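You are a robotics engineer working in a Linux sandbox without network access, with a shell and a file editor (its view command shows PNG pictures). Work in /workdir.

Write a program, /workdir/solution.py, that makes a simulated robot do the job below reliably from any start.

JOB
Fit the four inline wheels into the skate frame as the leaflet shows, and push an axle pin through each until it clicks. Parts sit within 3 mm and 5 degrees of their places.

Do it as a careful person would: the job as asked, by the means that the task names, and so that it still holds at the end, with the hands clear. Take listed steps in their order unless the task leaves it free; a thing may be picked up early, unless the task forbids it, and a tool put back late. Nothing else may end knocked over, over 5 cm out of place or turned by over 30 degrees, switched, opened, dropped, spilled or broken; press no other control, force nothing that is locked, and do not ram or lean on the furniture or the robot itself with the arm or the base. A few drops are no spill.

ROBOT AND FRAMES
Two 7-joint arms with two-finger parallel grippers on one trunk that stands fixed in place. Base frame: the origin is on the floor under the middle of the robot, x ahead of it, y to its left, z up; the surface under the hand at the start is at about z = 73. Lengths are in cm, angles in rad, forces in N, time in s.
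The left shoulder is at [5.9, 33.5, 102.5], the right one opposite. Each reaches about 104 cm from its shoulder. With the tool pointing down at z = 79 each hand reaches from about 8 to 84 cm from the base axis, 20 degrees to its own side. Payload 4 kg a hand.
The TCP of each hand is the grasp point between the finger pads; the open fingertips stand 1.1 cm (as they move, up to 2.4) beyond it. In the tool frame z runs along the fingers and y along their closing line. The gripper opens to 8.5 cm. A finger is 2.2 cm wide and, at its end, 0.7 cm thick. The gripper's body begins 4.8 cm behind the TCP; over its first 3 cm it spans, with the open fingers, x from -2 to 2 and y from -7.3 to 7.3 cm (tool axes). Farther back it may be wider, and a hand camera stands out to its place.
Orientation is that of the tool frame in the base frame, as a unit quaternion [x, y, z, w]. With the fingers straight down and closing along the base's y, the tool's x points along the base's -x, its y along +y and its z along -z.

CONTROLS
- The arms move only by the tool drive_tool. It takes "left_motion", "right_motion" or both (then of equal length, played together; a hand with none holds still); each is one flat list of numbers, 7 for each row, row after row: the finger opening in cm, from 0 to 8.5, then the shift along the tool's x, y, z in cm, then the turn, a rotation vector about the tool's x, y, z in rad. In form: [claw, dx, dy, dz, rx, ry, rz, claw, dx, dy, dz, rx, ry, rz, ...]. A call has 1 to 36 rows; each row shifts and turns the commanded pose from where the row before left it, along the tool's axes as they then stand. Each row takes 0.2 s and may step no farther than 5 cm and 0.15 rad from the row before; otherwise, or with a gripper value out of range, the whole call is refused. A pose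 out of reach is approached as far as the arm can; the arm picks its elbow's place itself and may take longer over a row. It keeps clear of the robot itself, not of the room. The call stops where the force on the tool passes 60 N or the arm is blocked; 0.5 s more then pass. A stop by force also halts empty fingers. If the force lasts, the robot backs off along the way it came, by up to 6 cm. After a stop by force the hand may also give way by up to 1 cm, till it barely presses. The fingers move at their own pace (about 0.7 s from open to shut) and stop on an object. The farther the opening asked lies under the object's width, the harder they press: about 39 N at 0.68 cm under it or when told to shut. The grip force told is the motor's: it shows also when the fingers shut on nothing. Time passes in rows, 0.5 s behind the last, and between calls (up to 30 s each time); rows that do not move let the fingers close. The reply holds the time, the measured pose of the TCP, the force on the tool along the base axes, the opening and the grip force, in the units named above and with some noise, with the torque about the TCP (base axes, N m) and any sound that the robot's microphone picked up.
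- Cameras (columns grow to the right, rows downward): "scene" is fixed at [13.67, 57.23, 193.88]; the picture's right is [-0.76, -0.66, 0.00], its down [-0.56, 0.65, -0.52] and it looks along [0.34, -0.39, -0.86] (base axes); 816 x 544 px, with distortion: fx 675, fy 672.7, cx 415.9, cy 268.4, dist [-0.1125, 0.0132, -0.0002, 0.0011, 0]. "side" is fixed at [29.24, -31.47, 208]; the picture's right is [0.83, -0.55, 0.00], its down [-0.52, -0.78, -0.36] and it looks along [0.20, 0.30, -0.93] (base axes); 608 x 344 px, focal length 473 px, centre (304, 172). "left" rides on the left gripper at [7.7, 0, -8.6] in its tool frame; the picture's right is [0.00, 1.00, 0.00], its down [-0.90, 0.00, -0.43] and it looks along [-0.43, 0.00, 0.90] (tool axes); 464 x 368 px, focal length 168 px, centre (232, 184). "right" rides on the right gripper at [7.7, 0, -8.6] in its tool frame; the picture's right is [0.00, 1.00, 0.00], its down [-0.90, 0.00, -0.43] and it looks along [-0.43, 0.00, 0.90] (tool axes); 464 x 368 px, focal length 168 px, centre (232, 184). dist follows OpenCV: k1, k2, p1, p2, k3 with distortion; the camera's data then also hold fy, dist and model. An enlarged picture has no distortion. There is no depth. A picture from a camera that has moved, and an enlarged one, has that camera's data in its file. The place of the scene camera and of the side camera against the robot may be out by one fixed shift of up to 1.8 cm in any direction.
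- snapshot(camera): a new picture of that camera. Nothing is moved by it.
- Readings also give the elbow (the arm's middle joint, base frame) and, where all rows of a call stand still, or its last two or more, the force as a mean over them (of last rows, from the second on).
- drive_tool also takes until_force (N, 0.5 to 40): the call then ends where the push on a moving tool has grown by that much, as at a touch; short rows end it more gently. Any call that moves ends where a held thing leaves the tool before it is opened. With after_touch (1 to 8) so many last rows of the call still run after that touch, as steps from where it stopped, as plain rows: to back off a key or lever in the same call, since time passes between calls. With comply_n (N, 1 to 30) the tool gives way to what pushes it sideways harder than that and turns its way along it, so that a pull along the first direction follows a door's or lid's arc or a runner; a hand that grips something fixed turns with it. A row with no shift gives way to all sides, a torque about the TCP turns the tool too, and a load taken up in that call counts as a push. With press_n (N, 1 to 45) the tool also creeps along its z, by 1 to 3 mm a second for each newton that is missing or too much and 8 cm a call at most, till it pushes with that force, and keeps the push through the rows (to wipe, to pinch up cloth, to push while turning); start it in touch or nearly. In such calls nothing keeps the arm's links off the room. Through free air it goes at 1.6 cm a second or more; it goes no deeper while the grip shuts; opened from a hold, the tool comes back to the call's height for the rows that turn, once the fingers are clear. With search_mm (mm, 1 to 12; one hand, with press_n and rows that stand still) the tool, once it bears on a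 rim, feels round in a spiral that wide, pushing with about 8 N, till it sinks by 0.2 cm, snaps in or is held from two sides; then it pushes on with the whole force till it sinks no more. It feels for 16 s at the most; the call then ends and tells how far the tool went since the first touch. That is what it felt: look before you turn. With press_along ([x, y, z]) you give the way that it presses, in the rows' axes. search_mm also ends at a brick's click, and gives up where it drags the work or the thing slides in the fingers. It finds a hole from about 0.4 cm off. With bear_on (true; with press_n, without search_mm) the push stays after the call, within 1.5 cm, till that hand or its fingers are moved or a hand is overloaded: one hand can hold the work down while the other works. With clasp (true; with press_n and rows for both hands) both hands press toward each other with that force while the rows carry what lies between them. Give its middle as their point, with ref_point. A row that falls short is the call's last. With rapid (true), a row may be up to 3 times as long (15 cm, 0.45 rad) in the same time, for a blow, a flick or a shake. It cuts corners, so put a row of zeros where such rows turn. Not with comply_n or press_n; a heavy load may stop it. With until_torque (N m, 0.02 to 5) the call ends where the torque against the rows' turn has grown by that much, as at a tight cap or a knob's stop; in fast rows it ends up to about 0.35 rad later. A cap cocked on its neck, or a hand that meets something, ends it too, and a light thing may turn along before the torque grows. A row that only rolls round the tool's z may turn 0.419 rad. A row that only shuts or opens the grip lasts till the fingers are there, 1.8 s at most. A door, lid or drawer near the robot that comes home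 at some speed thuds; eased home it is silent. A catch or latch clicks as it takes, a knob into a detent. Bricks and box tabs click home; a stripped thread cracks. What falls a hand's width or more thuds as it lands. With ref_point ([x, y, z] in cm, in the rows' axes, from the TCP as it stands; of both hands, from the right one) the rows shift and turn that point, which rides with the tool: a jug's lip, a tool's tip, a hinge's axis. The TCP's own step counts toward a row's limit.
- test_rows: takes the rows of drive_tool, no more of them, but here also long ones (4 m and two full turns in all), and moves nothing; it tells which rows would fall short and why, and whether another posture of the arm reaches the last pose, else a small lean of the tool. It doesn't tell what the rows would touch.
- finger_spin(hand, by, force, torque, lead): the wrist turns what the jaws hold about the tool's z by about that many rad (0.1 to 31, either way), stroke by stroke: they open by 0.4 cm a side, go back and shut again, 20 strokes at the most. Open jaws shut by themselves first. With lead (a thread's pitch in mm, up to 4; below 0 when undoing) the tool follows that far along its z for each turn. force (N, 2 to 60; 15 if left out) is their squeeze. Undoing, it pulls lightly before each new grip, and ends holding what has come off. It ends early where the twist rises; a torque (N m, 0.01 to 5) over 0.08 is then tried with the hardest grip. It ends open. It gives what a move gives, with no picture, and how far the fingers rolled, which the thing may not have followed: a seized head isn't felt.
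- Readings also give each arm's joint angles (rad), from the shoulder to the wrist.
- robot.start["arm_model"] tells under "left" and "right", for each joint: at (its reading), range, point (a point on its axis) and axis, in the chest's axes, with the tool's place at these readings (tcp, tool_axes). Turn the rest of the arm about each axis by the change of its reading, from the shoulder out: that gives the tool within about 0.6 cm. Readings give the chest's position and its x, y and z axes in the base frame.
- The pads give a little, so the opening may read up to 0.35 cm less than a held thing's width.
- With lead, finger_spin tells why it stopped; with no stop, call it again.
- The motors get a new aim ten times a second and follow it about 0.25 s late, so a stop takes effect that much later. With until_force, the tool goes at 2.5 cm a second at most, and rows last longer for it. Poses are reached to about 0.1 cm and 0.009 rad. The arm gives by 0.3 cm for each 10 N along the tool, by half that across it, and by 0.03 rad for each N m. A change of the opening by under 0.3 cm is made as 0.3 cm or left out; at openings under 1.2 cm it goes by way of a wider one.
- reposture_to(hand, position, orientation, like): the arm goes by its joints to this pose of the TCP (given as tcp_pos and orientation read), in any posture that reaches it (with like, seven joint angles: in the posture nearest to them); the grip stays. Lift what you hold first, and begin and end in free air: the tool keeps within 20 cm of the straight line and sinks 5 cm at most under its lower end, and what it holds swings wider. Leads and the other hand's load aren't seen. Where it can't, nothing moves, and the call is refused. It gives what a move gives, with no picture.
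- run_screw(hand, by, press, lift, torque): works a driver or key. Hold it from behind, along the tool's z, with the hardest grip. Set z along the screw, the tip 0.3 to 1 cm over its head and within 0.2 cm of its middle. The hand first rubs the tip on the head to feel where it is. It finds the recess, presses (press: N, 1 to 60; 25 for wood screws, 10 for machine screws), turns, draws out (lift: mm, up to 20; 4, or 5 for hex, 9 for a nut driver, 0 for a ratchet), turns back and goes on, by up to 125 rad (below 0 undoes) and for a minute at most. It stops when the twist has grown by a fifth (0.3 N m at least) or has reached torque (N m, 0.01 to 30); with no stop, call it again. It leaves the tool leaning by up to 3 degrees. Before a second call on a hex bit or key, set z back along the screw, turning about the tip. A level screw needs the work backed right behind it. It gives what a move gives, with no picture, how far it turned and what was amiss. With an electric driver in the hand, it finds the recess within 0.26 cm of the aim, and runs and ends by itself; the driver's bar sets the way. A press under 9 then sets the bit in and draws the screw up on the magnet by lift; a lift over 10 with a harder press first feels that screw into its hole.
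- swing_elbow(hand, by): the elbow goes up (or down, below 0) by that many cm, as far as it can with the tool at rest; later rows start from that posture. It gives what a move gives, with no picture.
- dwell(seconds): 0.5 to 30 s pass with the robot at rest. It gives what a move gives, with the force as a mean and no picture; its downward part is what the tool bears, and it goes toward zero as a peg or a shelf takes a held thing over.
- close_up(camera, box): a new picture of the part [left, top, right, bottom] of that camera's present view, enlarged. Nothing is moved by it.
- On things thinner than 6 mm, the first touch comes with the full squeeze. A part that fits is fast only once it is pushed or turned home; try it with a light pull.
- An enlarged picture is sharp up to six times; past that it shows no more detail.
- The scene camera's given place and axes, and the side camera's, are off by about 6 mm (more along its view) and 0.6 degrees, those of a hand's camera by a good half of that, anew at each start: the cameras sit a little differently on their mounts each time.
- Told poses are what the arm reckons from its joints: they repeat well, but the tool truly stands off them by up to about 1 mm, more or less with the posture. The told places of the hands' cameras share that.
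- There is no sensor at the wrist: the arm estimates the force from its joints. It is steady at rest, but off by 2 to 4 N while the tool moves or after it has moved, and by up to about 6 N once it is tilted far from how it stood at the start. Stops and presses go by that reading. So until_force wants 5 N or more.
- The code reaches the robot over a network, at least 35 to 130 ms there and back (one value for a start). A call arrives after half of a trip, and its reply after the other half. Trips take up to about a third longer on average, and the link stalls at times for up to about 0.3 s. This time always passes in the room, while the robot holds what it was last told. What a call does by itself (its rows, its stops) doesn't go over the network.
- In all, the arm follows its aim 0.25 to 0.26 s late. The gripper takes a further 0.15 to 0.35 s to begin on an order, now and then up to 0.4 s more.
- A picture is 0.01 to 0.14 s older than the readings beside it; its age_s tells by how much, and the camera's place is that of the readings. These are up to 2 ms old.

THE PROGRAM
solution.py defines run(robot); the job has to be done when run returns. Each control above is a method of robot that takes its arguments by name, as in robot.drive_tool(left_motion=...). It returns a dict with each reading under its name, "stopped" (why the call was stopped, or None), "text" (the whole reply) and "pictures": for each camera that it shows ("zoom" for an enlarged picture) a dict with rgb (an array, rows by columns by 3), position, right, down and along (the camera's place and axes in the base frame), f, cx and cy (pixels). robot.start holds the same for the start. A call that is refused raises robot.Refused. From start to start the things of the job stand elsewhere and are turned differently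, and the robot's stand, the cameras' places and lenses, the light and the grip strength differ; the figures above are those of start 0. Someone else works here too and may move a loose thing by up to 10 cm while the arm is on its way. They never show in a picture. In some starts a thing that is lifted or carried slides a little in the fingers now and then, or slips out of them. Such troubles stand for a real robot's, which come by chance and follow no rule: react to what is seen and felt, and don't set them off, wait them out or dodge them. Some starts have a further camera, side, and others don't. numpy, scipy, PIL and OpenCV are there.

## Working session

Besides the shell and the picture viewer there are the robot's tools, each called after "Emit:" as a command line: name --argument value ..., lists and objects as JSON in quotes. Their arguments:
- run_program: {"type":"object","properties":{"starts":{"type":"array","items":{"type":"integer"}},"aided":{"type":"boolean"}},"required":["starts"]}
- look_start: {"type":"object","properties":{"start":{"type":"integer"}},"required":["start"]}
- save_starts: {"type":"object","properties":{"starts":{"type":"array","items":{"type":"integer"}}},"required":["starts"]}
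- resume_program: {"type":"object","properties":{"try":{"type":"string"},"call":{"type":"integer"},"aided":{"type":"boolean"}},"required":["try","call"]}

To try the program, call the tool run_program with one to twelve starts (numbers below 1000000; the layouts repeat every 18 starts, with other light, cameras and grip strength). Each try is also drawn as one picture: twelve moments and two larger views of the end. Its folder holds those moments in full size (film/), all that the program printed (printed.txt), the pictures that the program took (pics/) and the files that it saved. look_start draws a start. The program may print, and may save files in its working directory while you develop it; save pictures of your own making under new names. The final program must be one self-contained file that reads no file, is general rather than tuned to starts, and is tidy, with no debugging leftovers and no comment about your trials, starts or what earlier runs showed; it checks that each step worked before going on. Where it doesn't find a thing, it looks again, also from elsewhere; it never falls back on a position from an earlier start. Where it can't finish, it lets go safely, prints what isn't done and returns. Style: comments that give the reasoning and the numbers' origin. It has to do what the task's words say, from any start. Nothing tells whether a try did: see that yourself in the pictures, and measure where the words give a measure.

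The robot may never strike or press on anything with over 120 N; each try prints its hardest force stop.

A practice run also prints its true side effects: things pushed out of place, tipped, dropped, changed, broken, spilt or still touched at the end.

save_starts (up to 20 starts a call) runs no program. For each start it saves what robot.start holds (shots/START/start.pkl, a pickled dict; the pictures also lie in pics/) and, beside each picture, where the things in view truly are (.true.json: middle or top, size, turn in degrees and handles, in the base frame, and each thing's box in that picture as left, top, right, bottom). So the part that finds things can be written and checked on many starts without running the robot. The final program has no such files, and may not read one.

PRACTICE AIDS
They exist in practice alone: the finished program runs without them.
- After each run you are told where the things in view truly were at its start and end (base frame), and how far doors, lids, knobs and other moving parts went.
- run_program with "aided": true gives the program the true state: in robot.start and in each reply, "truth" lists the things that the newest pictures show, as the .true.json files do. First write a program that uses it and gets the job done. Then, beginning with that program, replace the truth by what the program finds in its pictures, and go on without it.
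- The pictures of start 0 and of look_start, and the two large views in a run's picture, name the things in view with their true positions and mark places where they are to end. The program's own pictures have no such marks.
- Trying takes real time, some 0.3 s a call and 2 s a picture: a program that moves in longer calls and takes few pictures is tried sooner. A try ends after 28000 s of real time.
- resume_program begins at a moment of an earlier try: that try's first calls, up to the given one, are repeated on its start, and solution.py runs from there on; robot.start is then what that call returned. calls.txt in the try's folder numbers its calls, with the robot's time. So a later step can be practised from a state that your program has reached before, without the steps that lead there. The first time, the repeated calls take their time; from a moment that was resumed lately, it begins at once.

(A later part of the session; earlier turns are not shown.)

```bash
cd /workdir && cat src/1_base.py src/2_vision.py
```

```text
"""Fit four inline wheels into a skate frame and click an axle pin through each.

As the leaflet shows, the orange wheels go into the two end slots, the teal ones between them,
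and then the four pins go in from one side. The pins lock from the wall that bears the size label.

Everything is found in pictures: first roughly by colour, then exactly by fitting the outline of
the part's known shape. Each thing is looked at again just before it is touched, since it may have
been moved or have slid in the fingers. Lengths are in cm, angles in rad, forces in N.
"""
import itertools

import cv2
import numpy as np
from scipy import ndimage
from scipy.spatial.transform import Rotation as Rot

# The parts' sizes, measured in calibrated pictures.
TABLE = 73.0
HOLE_Z = 80.6                  # height of the frame's axle holes
SLOTS = (-11.25, -3.75, 3.75, 11.25)     # the holes' places along the frame
WALL = 1.65                    # from the frame's middle plane to a wall's outer face
WALL_TOP = 1.1                 # above the holes
WHEEL_RADIUS, WHEEL_WIDTH = 3.5, 2.4
WHEEL_Z = 77.4                 # middle of a wheel that stands in its holder
HEAD_WIDTH, HEAD_LENGTH = 1.6, 1.3       # a pin's head, with the button on its end
SHAFT_LENGTH = 3.4
PIN_Z = 75.3                   # axis of a pin that lies on its rest

# The arm's lengths, from robot.start["arm_model"].
UPPER_ARM, FOREARM, WRIST_TO_TCP = 42.1, 31.4, 30.95
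FULL_SPAN = UPPER_ARM + FOREARM
OPEN = 8.5
CLEAR_Z = 88.0                 # with the TCP this high, the fingertips pass 1.5 cm over the fitted wheels
BARE_X, BARE_Y = 110, 141      # the size of a 1 cm map of the table, from x = 0 and about y = 0

UP = np.array([0.0, 0.0, 1.0])


class Trouble(Exception):
    """A step did not work out; the message says what was seen or felt."""


class OutOfReach(Trouble):
    """No way of holding the hand gets it there."""


# ---------------------------------------------------------------- geometry

def unit(v):
    return v / np.linalg.norm(v)


def distance(a, b):
    return np.linalg.norm(np.subtract(a, b), axis=-1)


def wrap(angle):
    return (angle + np.pi) % (2 * np.pi) - np.pi


def heading(yaw):
    return np.array([np.cos(yaw), np.sin(yaw), 0.0])


def turn(rotvec):
    return Rot.from_rotvec(rotvec).as_matrix()


def part_axes(yaw, rise=0.0):
    """Axes whose x points along the yaw and rises by the given angle."""
    return Rot.from_euler("ZY", [yaw, -rise]).as_matrix()


def tool_axes(yaw, pitch=0.0, roll=0.0):
    """Fingers down with the tool's -x (the side away from the camera) along the yaw.

    Pitch swings the fingers toward the yaw about their closing line; roll turns about the yaw's line.
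    """
    return Rot.from_euler("ZXY", [yaw, roll, -pitch]).as_matrix() @ np.diag([-1.0, 1.0, -1.0])


class Pose:
    """A place p and axes R (as columns) in the base frame."""

    def __init__(self, p, R):
        self.p, self.R = np.array(p, float), R

    def world(self, points):
        return self.p + np.asarray(points) @ self.R.T

    def local(self, points):
        return (np.asarray(points) - self.p) @ self.R

    def carry(self, other):
        """The pose of something that is given in this pose's axes."""
        return Pose(self.world(other.p), self.R @ other.R)

    def relative(self, other):
        return Pose(self.local(other.p), self.R.T @ other.R)

    def shifted(self, by):
        return Pose(self.p + by, self.R)

    def at_height(self, z):
        return Pose([*self.p[:2], z], self.R)

    @property
    def yaw(self):
        return np.arctan2(self.R[1, 0], self.R[0, 0])

    @property
    def rise(self):
        return np.arcsin(np.clip(self.R[2, 0], -1, 1))

    def lean_and_yaw(self):
        """Splits a tool's orientation into its lean off the vertical and the yaw of tool_axes."""
        lean = np.cross(-UP, self.R[:, 2]) / np.sinc(np.arccos(np.clip(-self.R[2, 2], -1, 1)) / np.pi)
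        front = turn(-lean) @ -self.R[:, 0]
        return lean, np.arctan2(front[1], front[0])


BASE = Pose(np.zeros(3), np.eye(3))


def holding(R, held, place):
    """The tool pose with axes R that brings the point `held` (tool axes) to `place`."""
    return Pose(place - R @ held, R)


def between(a, b, spin, step, step_turn):
    """Tool poses along the straight line from a to b, the yaw changing by `spin` on the way."""
    (lean, yaw), (last_lean, _) = a.lean_and_yaw(), b.lean_and_yaw()
    count = int(max(distance(a.p, b.p) / step, (abs(spin) + distance(lean, last_lean)) / step_turn)) + 1
    return [Pose(a.p + s * (b.p - a.p), turn(lean + s * (last_lean - lean)) @ tool_axes(yaw + s * spin))
            for s in np.arange(1, count + 1) / count]


def box(xs, ys, zs):
    return np.array(list(itertools.product(xs, ys, zs)), float)


def lathe(profile):
    """Points on the surface that a profile of (x, radius) pairs sweeps about the x axis."""
    angles = np.linspace(0, 2 * np.pi, 40, endpoint=False)
    return np.array([[x, r * np.cos(a), r * np.sin(a)] for x, r in profile for a in angles])


# Each shape has its axis along x. A pin's origin is where its head meets its shaft. The frame's
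# origin is midway between its holes, with x along it and y toward the side that takes the pins.
WHEEL = lathe((1.2 * np.sin(a), 2.2 + 1.3 * np.cos(a)) for a in np.linspace(-np.pi / 2, np.pi / 2, 13))
HEAD = lathe([(0, 0.76), (-0.04, 0.8), (-1.08, 0.8), (-1.2, 0.68)])
SHAFT = lathe([(0, 0.4), (2.9, 0.4), (3.45, 0.14)])
RING = lathe([(0, 0.85)])[:, [1, 0, 2]]                      # the black ring round an axle hole
PLATE = box((-12, 12), (-4.5, 4.5), (-7.3, -6.8))            # the frame's blue foot
CHANNEL = box((-14.8, 14.8), (-WALL, WALL), (-5.0, WHEEL_RADIUS))    # its walls, with the wheels in
# The leaflet on its stand: y runs along its foot, z up its face, which leans back by SHEET_LEAN.
SHEET, SHEET_LEAN = box((0, 6), (-21, 21), (0, 30.2)), 0.5


def fingertip(opening):
    """How far the fingertips stand beyond the TCP: they swing on 5.75 cm links, from 1.1 cm when open."""
    return np.sqrt(5.749 ** 2 - (opening / 2 - 0.57) ** 2) - 3.3


def pad(opening, side):
    """A finger pad in tool axes: 2.2 wide, 3.75 long and 0.65 thick, its tip's corners rounded by 0.5."""
    tip = fingertip(opening)
    face = [(k * (0.6 + 0.5 * np.cos(a)), tip - 0.5 + 0.5 * np.sin(a))
            for k in (-1, 1) for a in np.linspace(0, np.pi / 2, 8)]
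    face += [(-1.1, tip - 3.75), (1.1, tip - 3.75)]
    return np.array([[x, side * (opening / 2 + y), z] for x, z in face for y in (0, 0.65)])




def gripper(opening):
    """Convex solids in tool axes that cover the pads, the fingers behind them, their links and the palm."""
    half, tip = opening / 2, fingertip(opening)
    solids = [box((-2, 2), (-4, 4), (-7.8, -5.4))]
    for side in (-1, 1):
        solids += [pad(opening, side),
                   box((-1.3, 1.3), (side * (half + 0.6), side * (half + 1.9)), (tip - 1.4, tip - 4)),
                   np.r_[box((-1.7, 1.7), (side * (half + 0.2), side * (half + 1.7)), [tip - 3.7]),
                         box((-1.9, 1.9), (side * min(half + 0.2, 1.8), side * (half / 2 + 4)), [-6.5])]]
    return solids


# Balls (x, y, z, radius in tool axes) that cover the knuckles, the gripper's body, the camera and the wrist.
HAND_BALLS = np.array([[0, -5.5, -6.5, 2.2], [0, 5.5, -6.5, 2.2], [0, 0, -10, 4.5], [-5.5, 0, -12, 3.2],
                       [8.3, 0, -10, 3], [6, 0, -18, 5], [0, 0, -24, 5]])


# ---------------------------------------------------------------- pictures

# Where a hand camera nominally sits, in tool axes; its own axes are right, down and along.
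MOUNT = Pose([7.69, 0.0, -8.6], np.array([[0, 1, 0], [-0.9028, 0, -0.4301], [-0.4301, 0, 0.9028]]).T)
HAND_PICTURE, HAND_FOCUS = np.array([464, 368]), 168.0
# Hue range in degrees and least saturation, once the table's wood is balanced to WOOD. Wood and
# orange share a hue and differ by saturation (about 0.4 against 0.8).
COLOURS = {"blue": (212, 245, 0.2), "teal": (150, 200, 0.35), "orange": (12, 34, 0.64),
           "red": (-20, 12, 0.45), "wood": (22, 48, 0.2)}
WOOD = np.array([175.0, 147.0, 108.0])


def sample(image, uv):
    """Reads an image at pixel places (any shape, ending in 2); pixel centres lie at halves."""
    values = cv2.remap(image, np.float32(uv - 0.5).reshape(-1, uv.shape[-2], 2), None,
                       cv2.INTER_LINEAR, borderMode=cv2.BORDER_REPLICATE)
    return values.reshape(uv.shape[:-1] + image.shape[2:])


class View:
    """A picture, free of distortion, with the camera that took it and the solids known to be in its way."""

    def __init__(self, picture, pose=None, gains=1.0, blinds=()):
        rgb = np.float32(picture["rgb"] * gains)
        self.f, self.centre = picture["f"], np.array([picture["cx"], picture["cy"]])
        if "dist" in picture:
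            lens, square = (np.array([[self.f, 0, picture["cx"]], [0, fy, picture["cy"]], [0, 0, 1]])
                            for fy in (picture["fy"], self.f))
            rgb = cv2.undistort(rgb, lens, np.array(picture["dist"]), None, square)
        self.rgb = cv2.GaussianBlur(rgb, (0, 0), 0.6)
        self.size = np.array(rgb.shape[1::-1])
        self.pose = pose or Pose(picture["position"], np.array([picture[k] for k in ("right", "down", "along")]).T)
        self.blinds, self.masks = list(blinds), {}

    def project(self, points):
        d = self.pose.local(points)
        return self.centre + self.f * d[..., :2] / np.maximum(d[..., 2:], 1.0)

    def on_level(self, uv, z):
        rays = np.c_[(uv - self.centre) / self.f, np.ones(len(uv))] @ self.pose.R.T
        return self.pose.p + rays * ((z - self.pose.p[2]) / np.minimum(rays[:, 2:], -0.05))

    def inside(self, uv):
        return ((uv > 3) & (uv < self.size - 3)).all(-1)

    def mask(self, colour):
        if colour not in self.masks:
            low, high, least = COLOURS[colour]
            hue, saturation, value = cv2.split(cv2.cvtColor(self.rgb, cv2.COLOR_RGB2HSV))
            self.masks[colour] = np.float32(((hue - low) % 360 < high - low) & (saturation > least) & (value > 25))
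        return self.masks[colour]

    def shadow(self, solids):
        """The pixels that convex solids cover, with a margin of 3 pixels."""
        covered = np.zeros(self.size[::-1], np.float32)
        for points in solids:
            cv2.fillConvexPoly(covered, cv2.convexHull(np.int32(self.project(points))), 1)
        return cv2.dilate(covered, np.ones((7, 7)))

    def sees(self, points, past=()):
        """Which points are neither behind the hand nor behind the given solids."""
        return sample(self.shadow([*self.blinds, *past]), self.project(points)) < 0.5

    def patches(self, colour, z, leaflet):
        """Patches of a colour, laid onto the level z, as (points, area in cm2), the largest first.

        The leaflet's print and the pads' reflections show the same colours and are left out.
        """
        mask = self.mask(colour) * (1 - self.shadow([*self.blinds, leaflet.world(SHEET)]))
        bridge = 1 + int(0.3 * self.f / (self.pose.p[2] - z))        # a highlight splits a patch by 0.3 cm
        labels = cv2.connectedComponents(cv2.dilate(np.uint8(mask), np.ones((bridge, bridge))))[1] * (mask > 0)
        found = []
        for k, area in enumerate(ndimage.find_objects(labels), 1):
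            uv = np.argwhere(labels[area] == k)[:, ::-1] + [area[1].start + 0.5, area[0].start + 0.5]
            points = self.on_level(uv, z)
            depth = self.pose.local(points)[:, 2]
            if len(uv) > 5 and np.hypot(*points.mean(0)[:2]) < 100:       # farther off is the room, not the work
                found.append((points, (depth ** 3).sum() / self.f ** 2 / (self.pose.p[2] - z)))
        return sorted(found, key=lambda patch: -patch[1])


def white_balance(picture):
    """Gains that take the table's wood, the bulk of what lies ahead of the hands, to a standard colour."""
    view = View(picture)
    uv = view.project(box(np.arange(48, 78), np.arange(-40, 41), [TABLE]))
    wood = sample(view.rgb, uv)[view.inside(uv) & (sample(view.mask("wood"), uv) > 0.9)]
    return WOOD / np.median(wood, axis=0) if len(wood) > 100 else 1.0


def outline(uv, count):
    """Evenly spaced spots on the convex hull of uv: a function that picks them, and outward normals."""
    first = cv2.convexHull(np.float32(uv), returnPoints=False)[:, 0]
    second = np.roll(first, -1)
    side = uv[second] - uv[first]
    length = np.linalg.norm(side, axis=1) + 1e-9
    spots = (np.arange(count) + 0.5) / count * length.sum()
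    k = np.searchsorted(np.cumsum(length), spots)
    share = ((np.cumsum(length)[k] - spots) / length[k])[:, None]
    return (lambda p: p[first[k]] * share + p[second[k]] * (1 - share)), side[k, ::-1] * [1, -1] / length[k, None]


def find_edges(view, uv, normals, colour, reach, fringe):
    """How far along each normal the best edge lies, and whether there is one.

    A colour's edge must have that colour `fringe` pixels inside and not outside (a glossy rim looks
    grey); a "dark" edge brightens outward; any other name takes any edge.
    """
    t = np.arange(-reach - fringe, reach + fringe + 0.1, 0.5)
    line = uv[:, None] + t[:, None] * normals[:, None]
    aside = normals[:, None, ::-1] * [1, -1]
    profile = sum(sample(view.rgb, line + k * aside) for k in (-1, 0, 1)) / 3
    slope = 2 * ndimage.gaussian_filter1d(profile, 1.2, axis=1, order=1, mode="nearest")
    strength = np.maximum(slope.mean(2), 0) if colour == "dark" else np.sqrt((slope ** 2).mean(2))
    score = strength * np.exp(-0.5 * (t / (reach + 1)) ** 2)
    if colour in COLOURS:
        within = sample(view.mask(colour), line)
        score *= np.roll(within, 2 * fringe, 1) - np.roll(within, -2 * fringe, 1) > 0.5
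    score *= (strength >= np.roll(strength, 1, 1)) & (strength > np.roll(strength, -1, 1)) & (abs(t) <= reach)
    k = np.clip(score.argmax(1), 1, len(t) - 2)
    a, b, c = (strength[np.arange(len(k)), k + j] for j in (-1, 0, 1))
    # A slope under 2.5 grey levels a pixel is grain.
    return t[k] + 0.25 * (a - c) / np.minimum(a - 2 * b + c, -1e-9), score.max(1) > 2.5


def fit(views, solids, start, spread, capture):
    """Moves convex solids until their outlines lie on the pictures' edges.

    solids(view, x) lists, for the parameters x, each solid's points, its colour, the number of spots
    to use and a test for spots that can be seen (None for all). `spread` is the doubt about `start`.
    Edges are sought within `capture` cm at first and ever closer. Returns x and, for each solid, how
    many spots found their edge and how many could be seen.
    """
    start, spread = np.array(start, float), np.array(spread, float)
    x = start.copy()
    for reach_cm in [*np.geomspace(capture, 0.06, 7), 0.06]:
        slopes, errors, widths, counts = [], [], [], []
        for view in views:
            variants = [solids(view, x + nudge) for nudge in [0 * x, *np.diag(spread * 1e-3)]]
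            for (points, colour, count, shown), *nudged in zip(*variants):
                pick, normals = outline(view.project(points), count)
                uv = view.project(pick(points))
                use = view.inside(uv) & (shown(pick(points)) if shown else True)
                scale = view.f / distance(points.mean(0), view.pose.p)
                reach = np.ceil(max(2.5, reach_cm * scale))
                offset, found = find_edges(view, uv, normals, colour, reach, max(3, round(0.12 * scale)))
                found &= use
                slopes.append(np.array([((view.project(pick(other[0])) - uv) * normals).sum(1)[found]
                                        for other in nudged]).T * 1e3)
                errors.append(offset[found])
                widths.append(np.full(found.sum(), reach / 3))
                counts.append([(abs(offset[found]) < max(1.5, 0.06 * scale)).sum(), use.sum()])
        slope, error, width = map(np.concatenate, (slopes, errors, widths))
        step = np.zeros(len(x))
        for _ in range(8):      # least squares, reweighted so that stray edges count for little
            weighted = slope.T * 2 / (width ** 2 + (error - slope @ step) ** 2)
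            step = np.linalg.solve(weighted @ slope + np.eye(len(x)), weighted @ error + (start - x) / spread)
        x += step * spread
    return x, np.array(counts)


def support(counts, least=40):
    """The share of an outline that found its edge; fewer than `least` spots prove little."""
    hits, seen = counts.sum(0)
    return hits / max(seen, least)
```

```bash
cd /workdir && cat src/3_finders.py src/4_arm.py
```

```text
# ---------------------------------------------------------------- finding things

def calibrate(pictures, opening):
    """A hand camera's true place in tool axes, from the outlines of the hand's own pads, and its support.

    The told place is off by some 3 mm, more than a pin's tip forgives.
    """
    def mount(x):
        return Pose(MOUNT.world(x[:3]), MOUNT.R @ turn(x[3:]))

    def solids(view, x):
        def against_room(points):       # elsewhere a pad lies against the finger's own links
            across, _, along = mount(x).world(MOUNT.local(points)).T
            return (along > fingertip(opening) - 1) | ((across < -1) & (along > fingertip(opening) - 3.5))
        return [(MOUNT.world(mount(x).local(pad(opening, side))), "dark", 120, against_room) for side in (-1, 1)]

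    x, counts = fit([View(p, MOUNT) for p in pictures], solids, np.zeros(6), [0.3] * 3 + [0.006] * 3, 0.8)
    return mount(x), support(counts)


def find_leaflet(views):
    """The pose that best has paper just inside the sheet's rim and table just outside it, and its score."""
    across, up = np.linspace(-20, 20, 15), np.linspace(1, 29, 15)
    inner = np.r_[box([0], across, [1]), box([0], (-20, 20), up)]
    outer = np.r_[box([-1.3], across, [-0.7]), box([0], (-23, 23), up / 2)]     # higher up there is floor behind it
    papers = []
    for view in views:      # paper is bright and a quarter bluer than wood; what is hidden counts for nothing
        red, green, blue = cv2.split(view.rgb / WOOD)
        paper = np.float32(((blue > 1.25 * red) & (green > 0.7)) - 0.5) * (1 - view.shadow(view.blinds))
        papers.append(cv2.GaussianBlur(np.pad(paper[1:-1, 1:-1], 1), (0, 0), 1.5))

    def best(xs, ys, yaws):
        feet, axes = box(xs, ys, [TABLE]), [part_axes(yaw, -SHEET_LEAN) for yaw in yaws]
        scores = np.array([sum(sign * sample(paper, view.project(feet[:, None] + rim @ R.T)).mean(1)
                               for view, paper in zip(views, papers) for sign, rim in ((1, inner), (-1, outer)))
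                           for R in axes])
        i, j = np.unravel_index(scores.argmax(), scores.shape)
        return Pose(feet[j], axes[i]), scores.max()

    rough, _ = best(np.arange(65, 110, 1.0), np.arange(-36, 37, 2.0), np.arange(-0.66, 0.67, 0.06))
    fine = np.linspace(-1, 1, 9)
    return best(rough.p[0] + 1.5 * fine, rough.p[1] + 3 * fine, rough.yaw + 0.08 * fine)


def fit_frame(view, guess, capture, open_holes=()):
    """Fits the blue foot and, in a slanting view, the rings on the near wall. Returns (pose, support).

    The foot's long sides would also fit a frame that has slid lengthwise, so its ends are judged apart,
    or the rings where the ends are hidden.
    """
    _, aside, above = guess.local(view.pose.p)
    holes = open_holes if abs(aside) - WALL > 0.3 * above else ()

    def solids(view, x):
        frame = Pose(x[:3], part_axes(x[3]))

        def shown(points, at_ends):
            return view.sees(points, [frame.world(CHANNEL)]) & ((abs(frame.local(points)[:, 0]) > 11.99) == at_ends)
        return ([(frame.world(PLATE), "blue", 140, lambda points: shown(points, False)),
                 (frame.world(PLATE), "blue", 280, lambda points: shown(points, True))]
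                + [(frame.world(RING + [hole, np.sign(aside) * WALL, 0]), "dark", 32, view.sees) for hole in holes])

    x, counts = fit([view], solids, [*guess.p[:2], HOLE_Z, guess.yaw], [1, 1, 0.05, 0.1], capture)
    lengthwise = counts[1:2] if counts[1, 1] >= 12 else counts[1:]
    return Pose(x[:3], part_axes(x[3])), min(support(counts[:1], 25), support(lengthwise, 12))


def find_frame(view, leaflet):
    """The frame, up to a half turn, or None.

    A blue patch may be only a strip of the foot, so each of its corners is tried as the foot's corner.
    """
    fits = []
    for points, area in view.patches("blue", TABLE + 0.8, leaflet)[:3]:
        middle, (length, width), angle = cv2.minAreaRect(np.float32(points[:, :2]))
        yaw = np.radians(angle) + (width > length) * np.pi / 2
        spare = (np.ptp(PLATE, axis=0)[:2] - sorted((length, width), reverse=True)) / 2
        if area > 15 and spare.min() > -2:
            patch = Pose([*middle, HOLE_Z], part_axes(yaw))
            fits += [fit_frame(view, Pose(patch.world(corner), patch.R), 1.2)
                     for corner in box(*((-s, s) if s > 0.7 else (0,) for s in spare), [0])]
    frame, share = max(fits, key=lambda found: found[1], default=(None, 0))
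    return frame if share > 0.55 else None


def label_contrast(view, frame):
    """How much more fine print the +y wall shows at its middle, where the size label is, than beside it."""
    along, z = np.meshgrid(np.arange(-3.4, 3.41, 0.05), np.arange(-0.3, 0.31, 0.05) - 2.8)
    wall = frame.world(np.stack([along, np.full_like(z, WALL), z], -1))
    grey = np.log(sample(view.rgb, view.project(wall)).mean(2) + 5)
    fine = ndimage.gaussian_filter(grey, 1) - ndimage.gaussian_filter(grey, (1, 6))
    return fine[abs(along) < 1.2].std() / (fine[abs(along) > 1.6].std() + 0.002)


def fit_part(view, base, guess, looks, spread, capture):
    """Fits a round part whose pose is given in the axes of `base`. Returns (pose, counts).

    looks(pose) lists its solids as fit wants them; `spread` is the doubt about its x, y, z, yaw and rise.
    """
    def pose(x):
        return Pose(x[:3], part_axes(*x[3:]))

    x, counts = fit([view], lambda _, x: looks(base.carry(pose(x))), [*guess.p, guess.yaw, guess.rise], spread, capture)
    return pose(x), counts


def fit_wheel(view, colour, base, guess, spread, capture, shown=None):
    wheel, counts = fit_part(view, base, guess, lambda pose: [(pose.world(WHEEL), colour, 160, shown)], spread, capture)
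    return wheel, support(counts)


def fit_pin(view, base, guess, spread, capture):
    """Only the head counts toward the support: the bright shaft's edges come and go with the light."""
    def looks(pin):
        return [(pin.world(HEAD), "red", 90, None),
                (pin.world(SHAFT), "any", 60, lambda points: view.sees(points, [pin.world(HEAD)]))]

    pin, counts = fit_part(view, base, guess, looks, spread, capture)
    return pin, support(counts[:1])


def fit_ring(view, frame, hole, pin):
    """The middle of a hole's black ring, seen past the pin before it, and its support."""
    def solids(view, x):
        return [(frame.world(RING + x), "dark", 60, lambda points: view.sees(points, [pin.world(SHAFT)]))]

    x, counts = fit([view], solids, [hole, WALL, 0], [0.3, 0.07, 0.1], 0.35)
    return frame.world(x), support(counts, 25)


def find_wheels(view, colour, leaflet):
    """The wheels of a colour that stand in their holders."""
    wheels = []
    for points, area in view.patches(colour, WHEEL_Z, leaflet):
        if not 6 < area < 80:
            continue
        hull = cv2.convexHull(np.float32(view.project(points)))
        moments = cv2.moments(hull)
        middle = view.on_level(np.array([[moments["m10"], moments["m01"]]]) / moments["m00"], WHEEL_Z)[0]

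        def overlap(wheel):
            shape = cv2.convexHull(np.float32(view.project(wheel.world(WHEEL))))
            common = cv2.intersectConvexConvex(hull, shape)[0]
            return common / (moments["m00"] + cv2.contourArea(shape) - common)

        guess = max((Pose(middle, part_axes(yaw)) for yaw in np.arange(0, np.pi, 0.1)), key=overlap)
        wheel, share = fit_wheel(view, colour, BASE, guess, [1, 1, 0.05, 0.1, 0.01], 0.8, view.sees)
        if share > 0.55:
            wheels.append(wheel)
    return wheels


def shaft_yaw(view, head):
    """The way in which a shaft leaves a head: bare steel has more blue in it than board or wood beside it."""
    yaws = np.arange(0, 2 * np.pi, 0.04)
    strip = box(np.arange(1.6, 3.5, 0.1), np.arange(-0.7, 0.71, 0.1), [0])
    blue = sample(view.rgb[..., 2].copy(), view.project(np.array([head + strip @ part_axes(yaw).T for yaw in yaws])))
    blue = blue.reshape(len(yaws), -1, 15)
    ridge = blue[..., 4:11].mean(2) - np.maximum(blue[..., :3].mean(2), blue[..., -3:].mean(2))
    return yaws[ndimage.gaussian_filter1d(np.percentile(ridge, 30, axis=1), 1.5, mode="wrap").argmax()]


def find_heads(view, leaflet):
    """Where red patches of a pin head's size lie, apart from the red rings in the wheels' hubs."""
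    wheels = [points.mean(0) for colour in ("orange", "teal")
              for points, area in view.patches(colour, PIN_Z, leaflet) if area > 6]
    heads = [points.mean(0) for points, area in view.patches("red", PIN_Z, leaflet) if 0.7 < area < 6]
    return [head for head in heads if all(distance(head, wheel) > 4.5 for wheel in wheels)]


def find_pins(view, leaflet):
    """The pins that lie on their rests."""
    pins = []
    for head in find_heads(view, leaflet):
        yaw = shaft_yaw(view, head)
        guess = Pose(head + 0.6 * heading(yaw), part_axes(yaw))
        pin, share = fit_pin(view, BASE, guess, [0.5, 0.5, 0.05, 0.05, 0.01], 0.4)
        if share > 0.5:
            pins.append(pin)
    return pins


# ---------------------------------------------------------------- one arm

class Arm:
    """An arm with its hand camera. Rows shift the commanded pose, so that pose is kept as `aim`."""

    def __init__(self, robot, name):
        self.robot, self.name = robot, name
        model = robot.start["arm_model"][name]
        self.shoulder = np.add(robot.start["chest position"], model["point"][1])
        self.side = np.sign(self.shoulder[1])
        self.sense = np.sign(np.dot(model["axis"][6], np.array(model["tool_axes"])[:, 2]))
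        self.mount, self.gains, self.sounds = MOUNT, 1.0, ""
        self.load = None        # the outline of what the fingers hold, in tool axes
        self.read(robot.start)
        self.aim, self.claw = self.pose, OPEN

    def read(self, reply):
        own = {key.split("_", 1)[-1]: value for key, value in reply.items() if key.startswith(self.name + "_")}
        self.pose = Pose(own["tcp_pos"], Rot.from_quat(own["orientation"]).as_matrix())
        self.opening = own["opening"]
        self.twist = np.pi - self.sense * own["joint angles"][6]
        self.sounds += str(reply.get("heard", ""))
        return reply

    def posture(self, pose):
        """With the elbow up: the span from shoulder to wrist, and the last joint's twist, from 0 to 2 pi."""
        wrist = pose.world([0, 0, -WRIST_TO_TCP]) - self.shoulder
        span, line = np.linalg.norm(wrist), unit(wrist)
        along = min((span ** 2 + UPPER_ARM ** 2 - FOREARM ** 2) / (2 * span), UPPER_ARM)
        elbow = along * line + np.sqrt(UPPER_ARM ** 2 - along ** 2) * unit(UP - line * line[2])
        x, y, _ = (wrist - elbow) @ pose.R
        return span, np.arctan2(-y, -x) % (2 * np.pi)

    def windings(self, goals):
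        """Ways round from goal to goal, as lists of yaw changes, those that spare the last joint first.

        That joint stops 3.05 rad from its middle; a swing of the elbow can add some 0.8 rad.
        """
        ways = [(0.0, self.twist + wrap(self.posture(self.aim)[1] - self.twist), [])]
        for a, b in zip([self.aim, *goals], goals):
            short = wrap(b.lean_and_yaw()[1] - a.lean_and_yaw()[1])
            change = short + wrap(self.posture(b)[1] - self.posture(a)[1] - short)
            laps = (0, -2 * np.pi, 2 * np.pi) if min(a.p[2], b.p[2]) > CLEAR_Z - 0.5 else (0,)
            ways = [(cost + abs(short + lap) + 20 * max(0, abs(twist + change + lap - np.pi) - 2.9),
                     twist + change + lap, spins + [short + lap])
                    for cost, twist, spins in ways for lap in laps if abs(twist + change + lap - np.pi) < 3.9]
        return [spins for _, _, spins in sorted(ways)]

    def path(self, goals, spins, step, step_turn):
        return [pose for a, b, spin in zip([self.aim, *goals], goals, spins)
                for pose in between(a, b, spin, step, step_turn)]

    def rows(self, poses, claws=None):
        flat = []
        for a, b, claw in zip([self.aim, *poses], poses, claws or itertools.repeat(self.claw)):
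            flat += [claw, *a.local(b.p), *Rot.from_matrix(a.R.T @ b.R).as_rotvec()]
        return {f"{self.name}_motion": [float(value) for value in flat]}

    def plan(self, goals):
        """The yaw changes with which the arm reaches all the goals in turn, or None."""
        for spins in self.windings(goals)[:2]:
            reply = self.robot.test_rows(**self.rows(self.path(goals, spins, 15, 0.5)))
            if f"{self.name} hand would fall short" not in reply:
                return spins
        return None

    def drive(self, poses, claws=None, **options):
        """Plays poses as rows. Returns why the move ended early, or None."""
        for k in range(0, len(poses), 36):
            batch = poses[k:k + 36]
            stopped = self.read(self.robot.drive_tool(**self.rows(batch, claws), **options))["stopped"]
            self.aim = self.pose if stopped else batch[-1]
            if stopped:
                return stopped
        return None

    def follow(self, goals, spins, step=3.0):
        """Moves through free air and comes to rest, so that a picture fits the readings."""
        path = self.path(goals, spins, step, 0.13)
        stopped = self.drive(path + path[-1:] * 2)
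        if stopped or distance(self.pose.p, goals[-1].p) > 0.7:
            self.aim = self.pose
            raise Trouble(f"the {self.name} hand did not arrive: {stopped or 'it fell short'}")

    def spin_to(self, goal):
        return wrap(goal.lean_and_yaw()[1] - self.aim.lean_and_yaw()[1])

    def move(self, goal, step=2.0):
        """A short, straight move."""
        self.follow([goal], [self.spin_to(goal)], step)

    def settle(self, goal):
        """A short move, made again from the measured pose while that is a millimetre or a degree off."""
        for _ in range(3):
            self.move(goal, 1.0)
            if distance(self.pose.p, goal.p) < 0.1 and Rot.from_matrix(self.pose.R.T @ goal.R).magnitude() < 0.017:
                return
            self.aim = self.pose

    def creep(self, goal, force):
        """A slow, straight move that ends at a touch. Returns how far short of the goal it ended."""
        path = between(self.aim, goal, self.spin_to(goal), 0.35, 0.02)
        self.drive(path + path[-1:], until_force=force)
        return distance(self.pose.p, goal.p)

    def grip(self, opening):
        self.claw = opening
        self.drive([self.aim] * 2)

    def rise(self):
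        """Goes straight up till the fingers and their load clear all the parts."""
        height = CLEAR_Z + (0 if self.load is None else max(0, self.load[:, 2].max() - 2.4))
        if self.aim.p[2] < height - 0.3:
            self.move(self.aim.at_height(height))

    def travel(self, place, pitch=0.0, yaw=None):
        """Goes to a place high over the table; without a yaw, in the one that leaves the wrist as it is."""
        self.rise()
        goals = [Pose(place, tool_axes(a, pitch)) for a in (np.arange(0, 6.2, 0.3) if yaw is None else [yaw])]
        goal = min(goals, key=lambda pose: abs(self.posture(pose)[1] - np.clip(self.twist, 0.6, 5.7)))
        spins = self.plan([goal])
        if spins is None:
            raise Trouble(f"the {self.name} hand cannot get to {np.round(place)}")
        self.follow([goal], spins)

    def park(self):
        """Beside the trunk, out of the other arm's way."""
        place = np.array([35, 50 * self.side, 102])
        if distance(self.aim.p, place) > 2:
            self.travel(place)

    def picture(self, points=None):
        """A picture of the hand camera, enlarged round the given points, up to the six times that stay sharp."""
        if points is None:
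            return self.robot.snapshot(camera=self.name)["pictures"][self.name]
        d = self.pose.carry(self.mount).local(points)
        uv = (HAND_PICTURE / 2 + HAND_FOCUS * d[:, :2] / np.maximum(d[:, 2:], 1)).clip(0, HAND_PICTURE)
        size = HAND_PICTURE * np.clip(((np.ptp(uv, axis=0) + 20) / HAND_PICTURE).max(), 1 / 6, 0.95)
        corner = np.clip((uv.min(0) + uv.max(0) - size) / 2, 0, HAND_PICTURE - size)
        reply = self.robot.close_up(camera=self.name, box=[float(value) for value in (*corner, *(corner + size))])
        return reply["pictures"]["zoom"]

    def look(self, points=None):
        picture = self.picture(points)
        blinds = gripper(self.opening) + ([] if self.load is None else [self.load])
        return View(picture, self.pose.carry(self.mount), self.gains, [self.pose.world(solid) for solid in blinds])

    def calibrate(self):
        """Returns whether the pads stood out well against what lies behind them."""
        pictures = [self.picture(self.pose.world(pad(self.opening, side))) for side in (-1, 1)]
        self.mount, share = calibrate(pictures, self.opening)
        return share > 0.8
```

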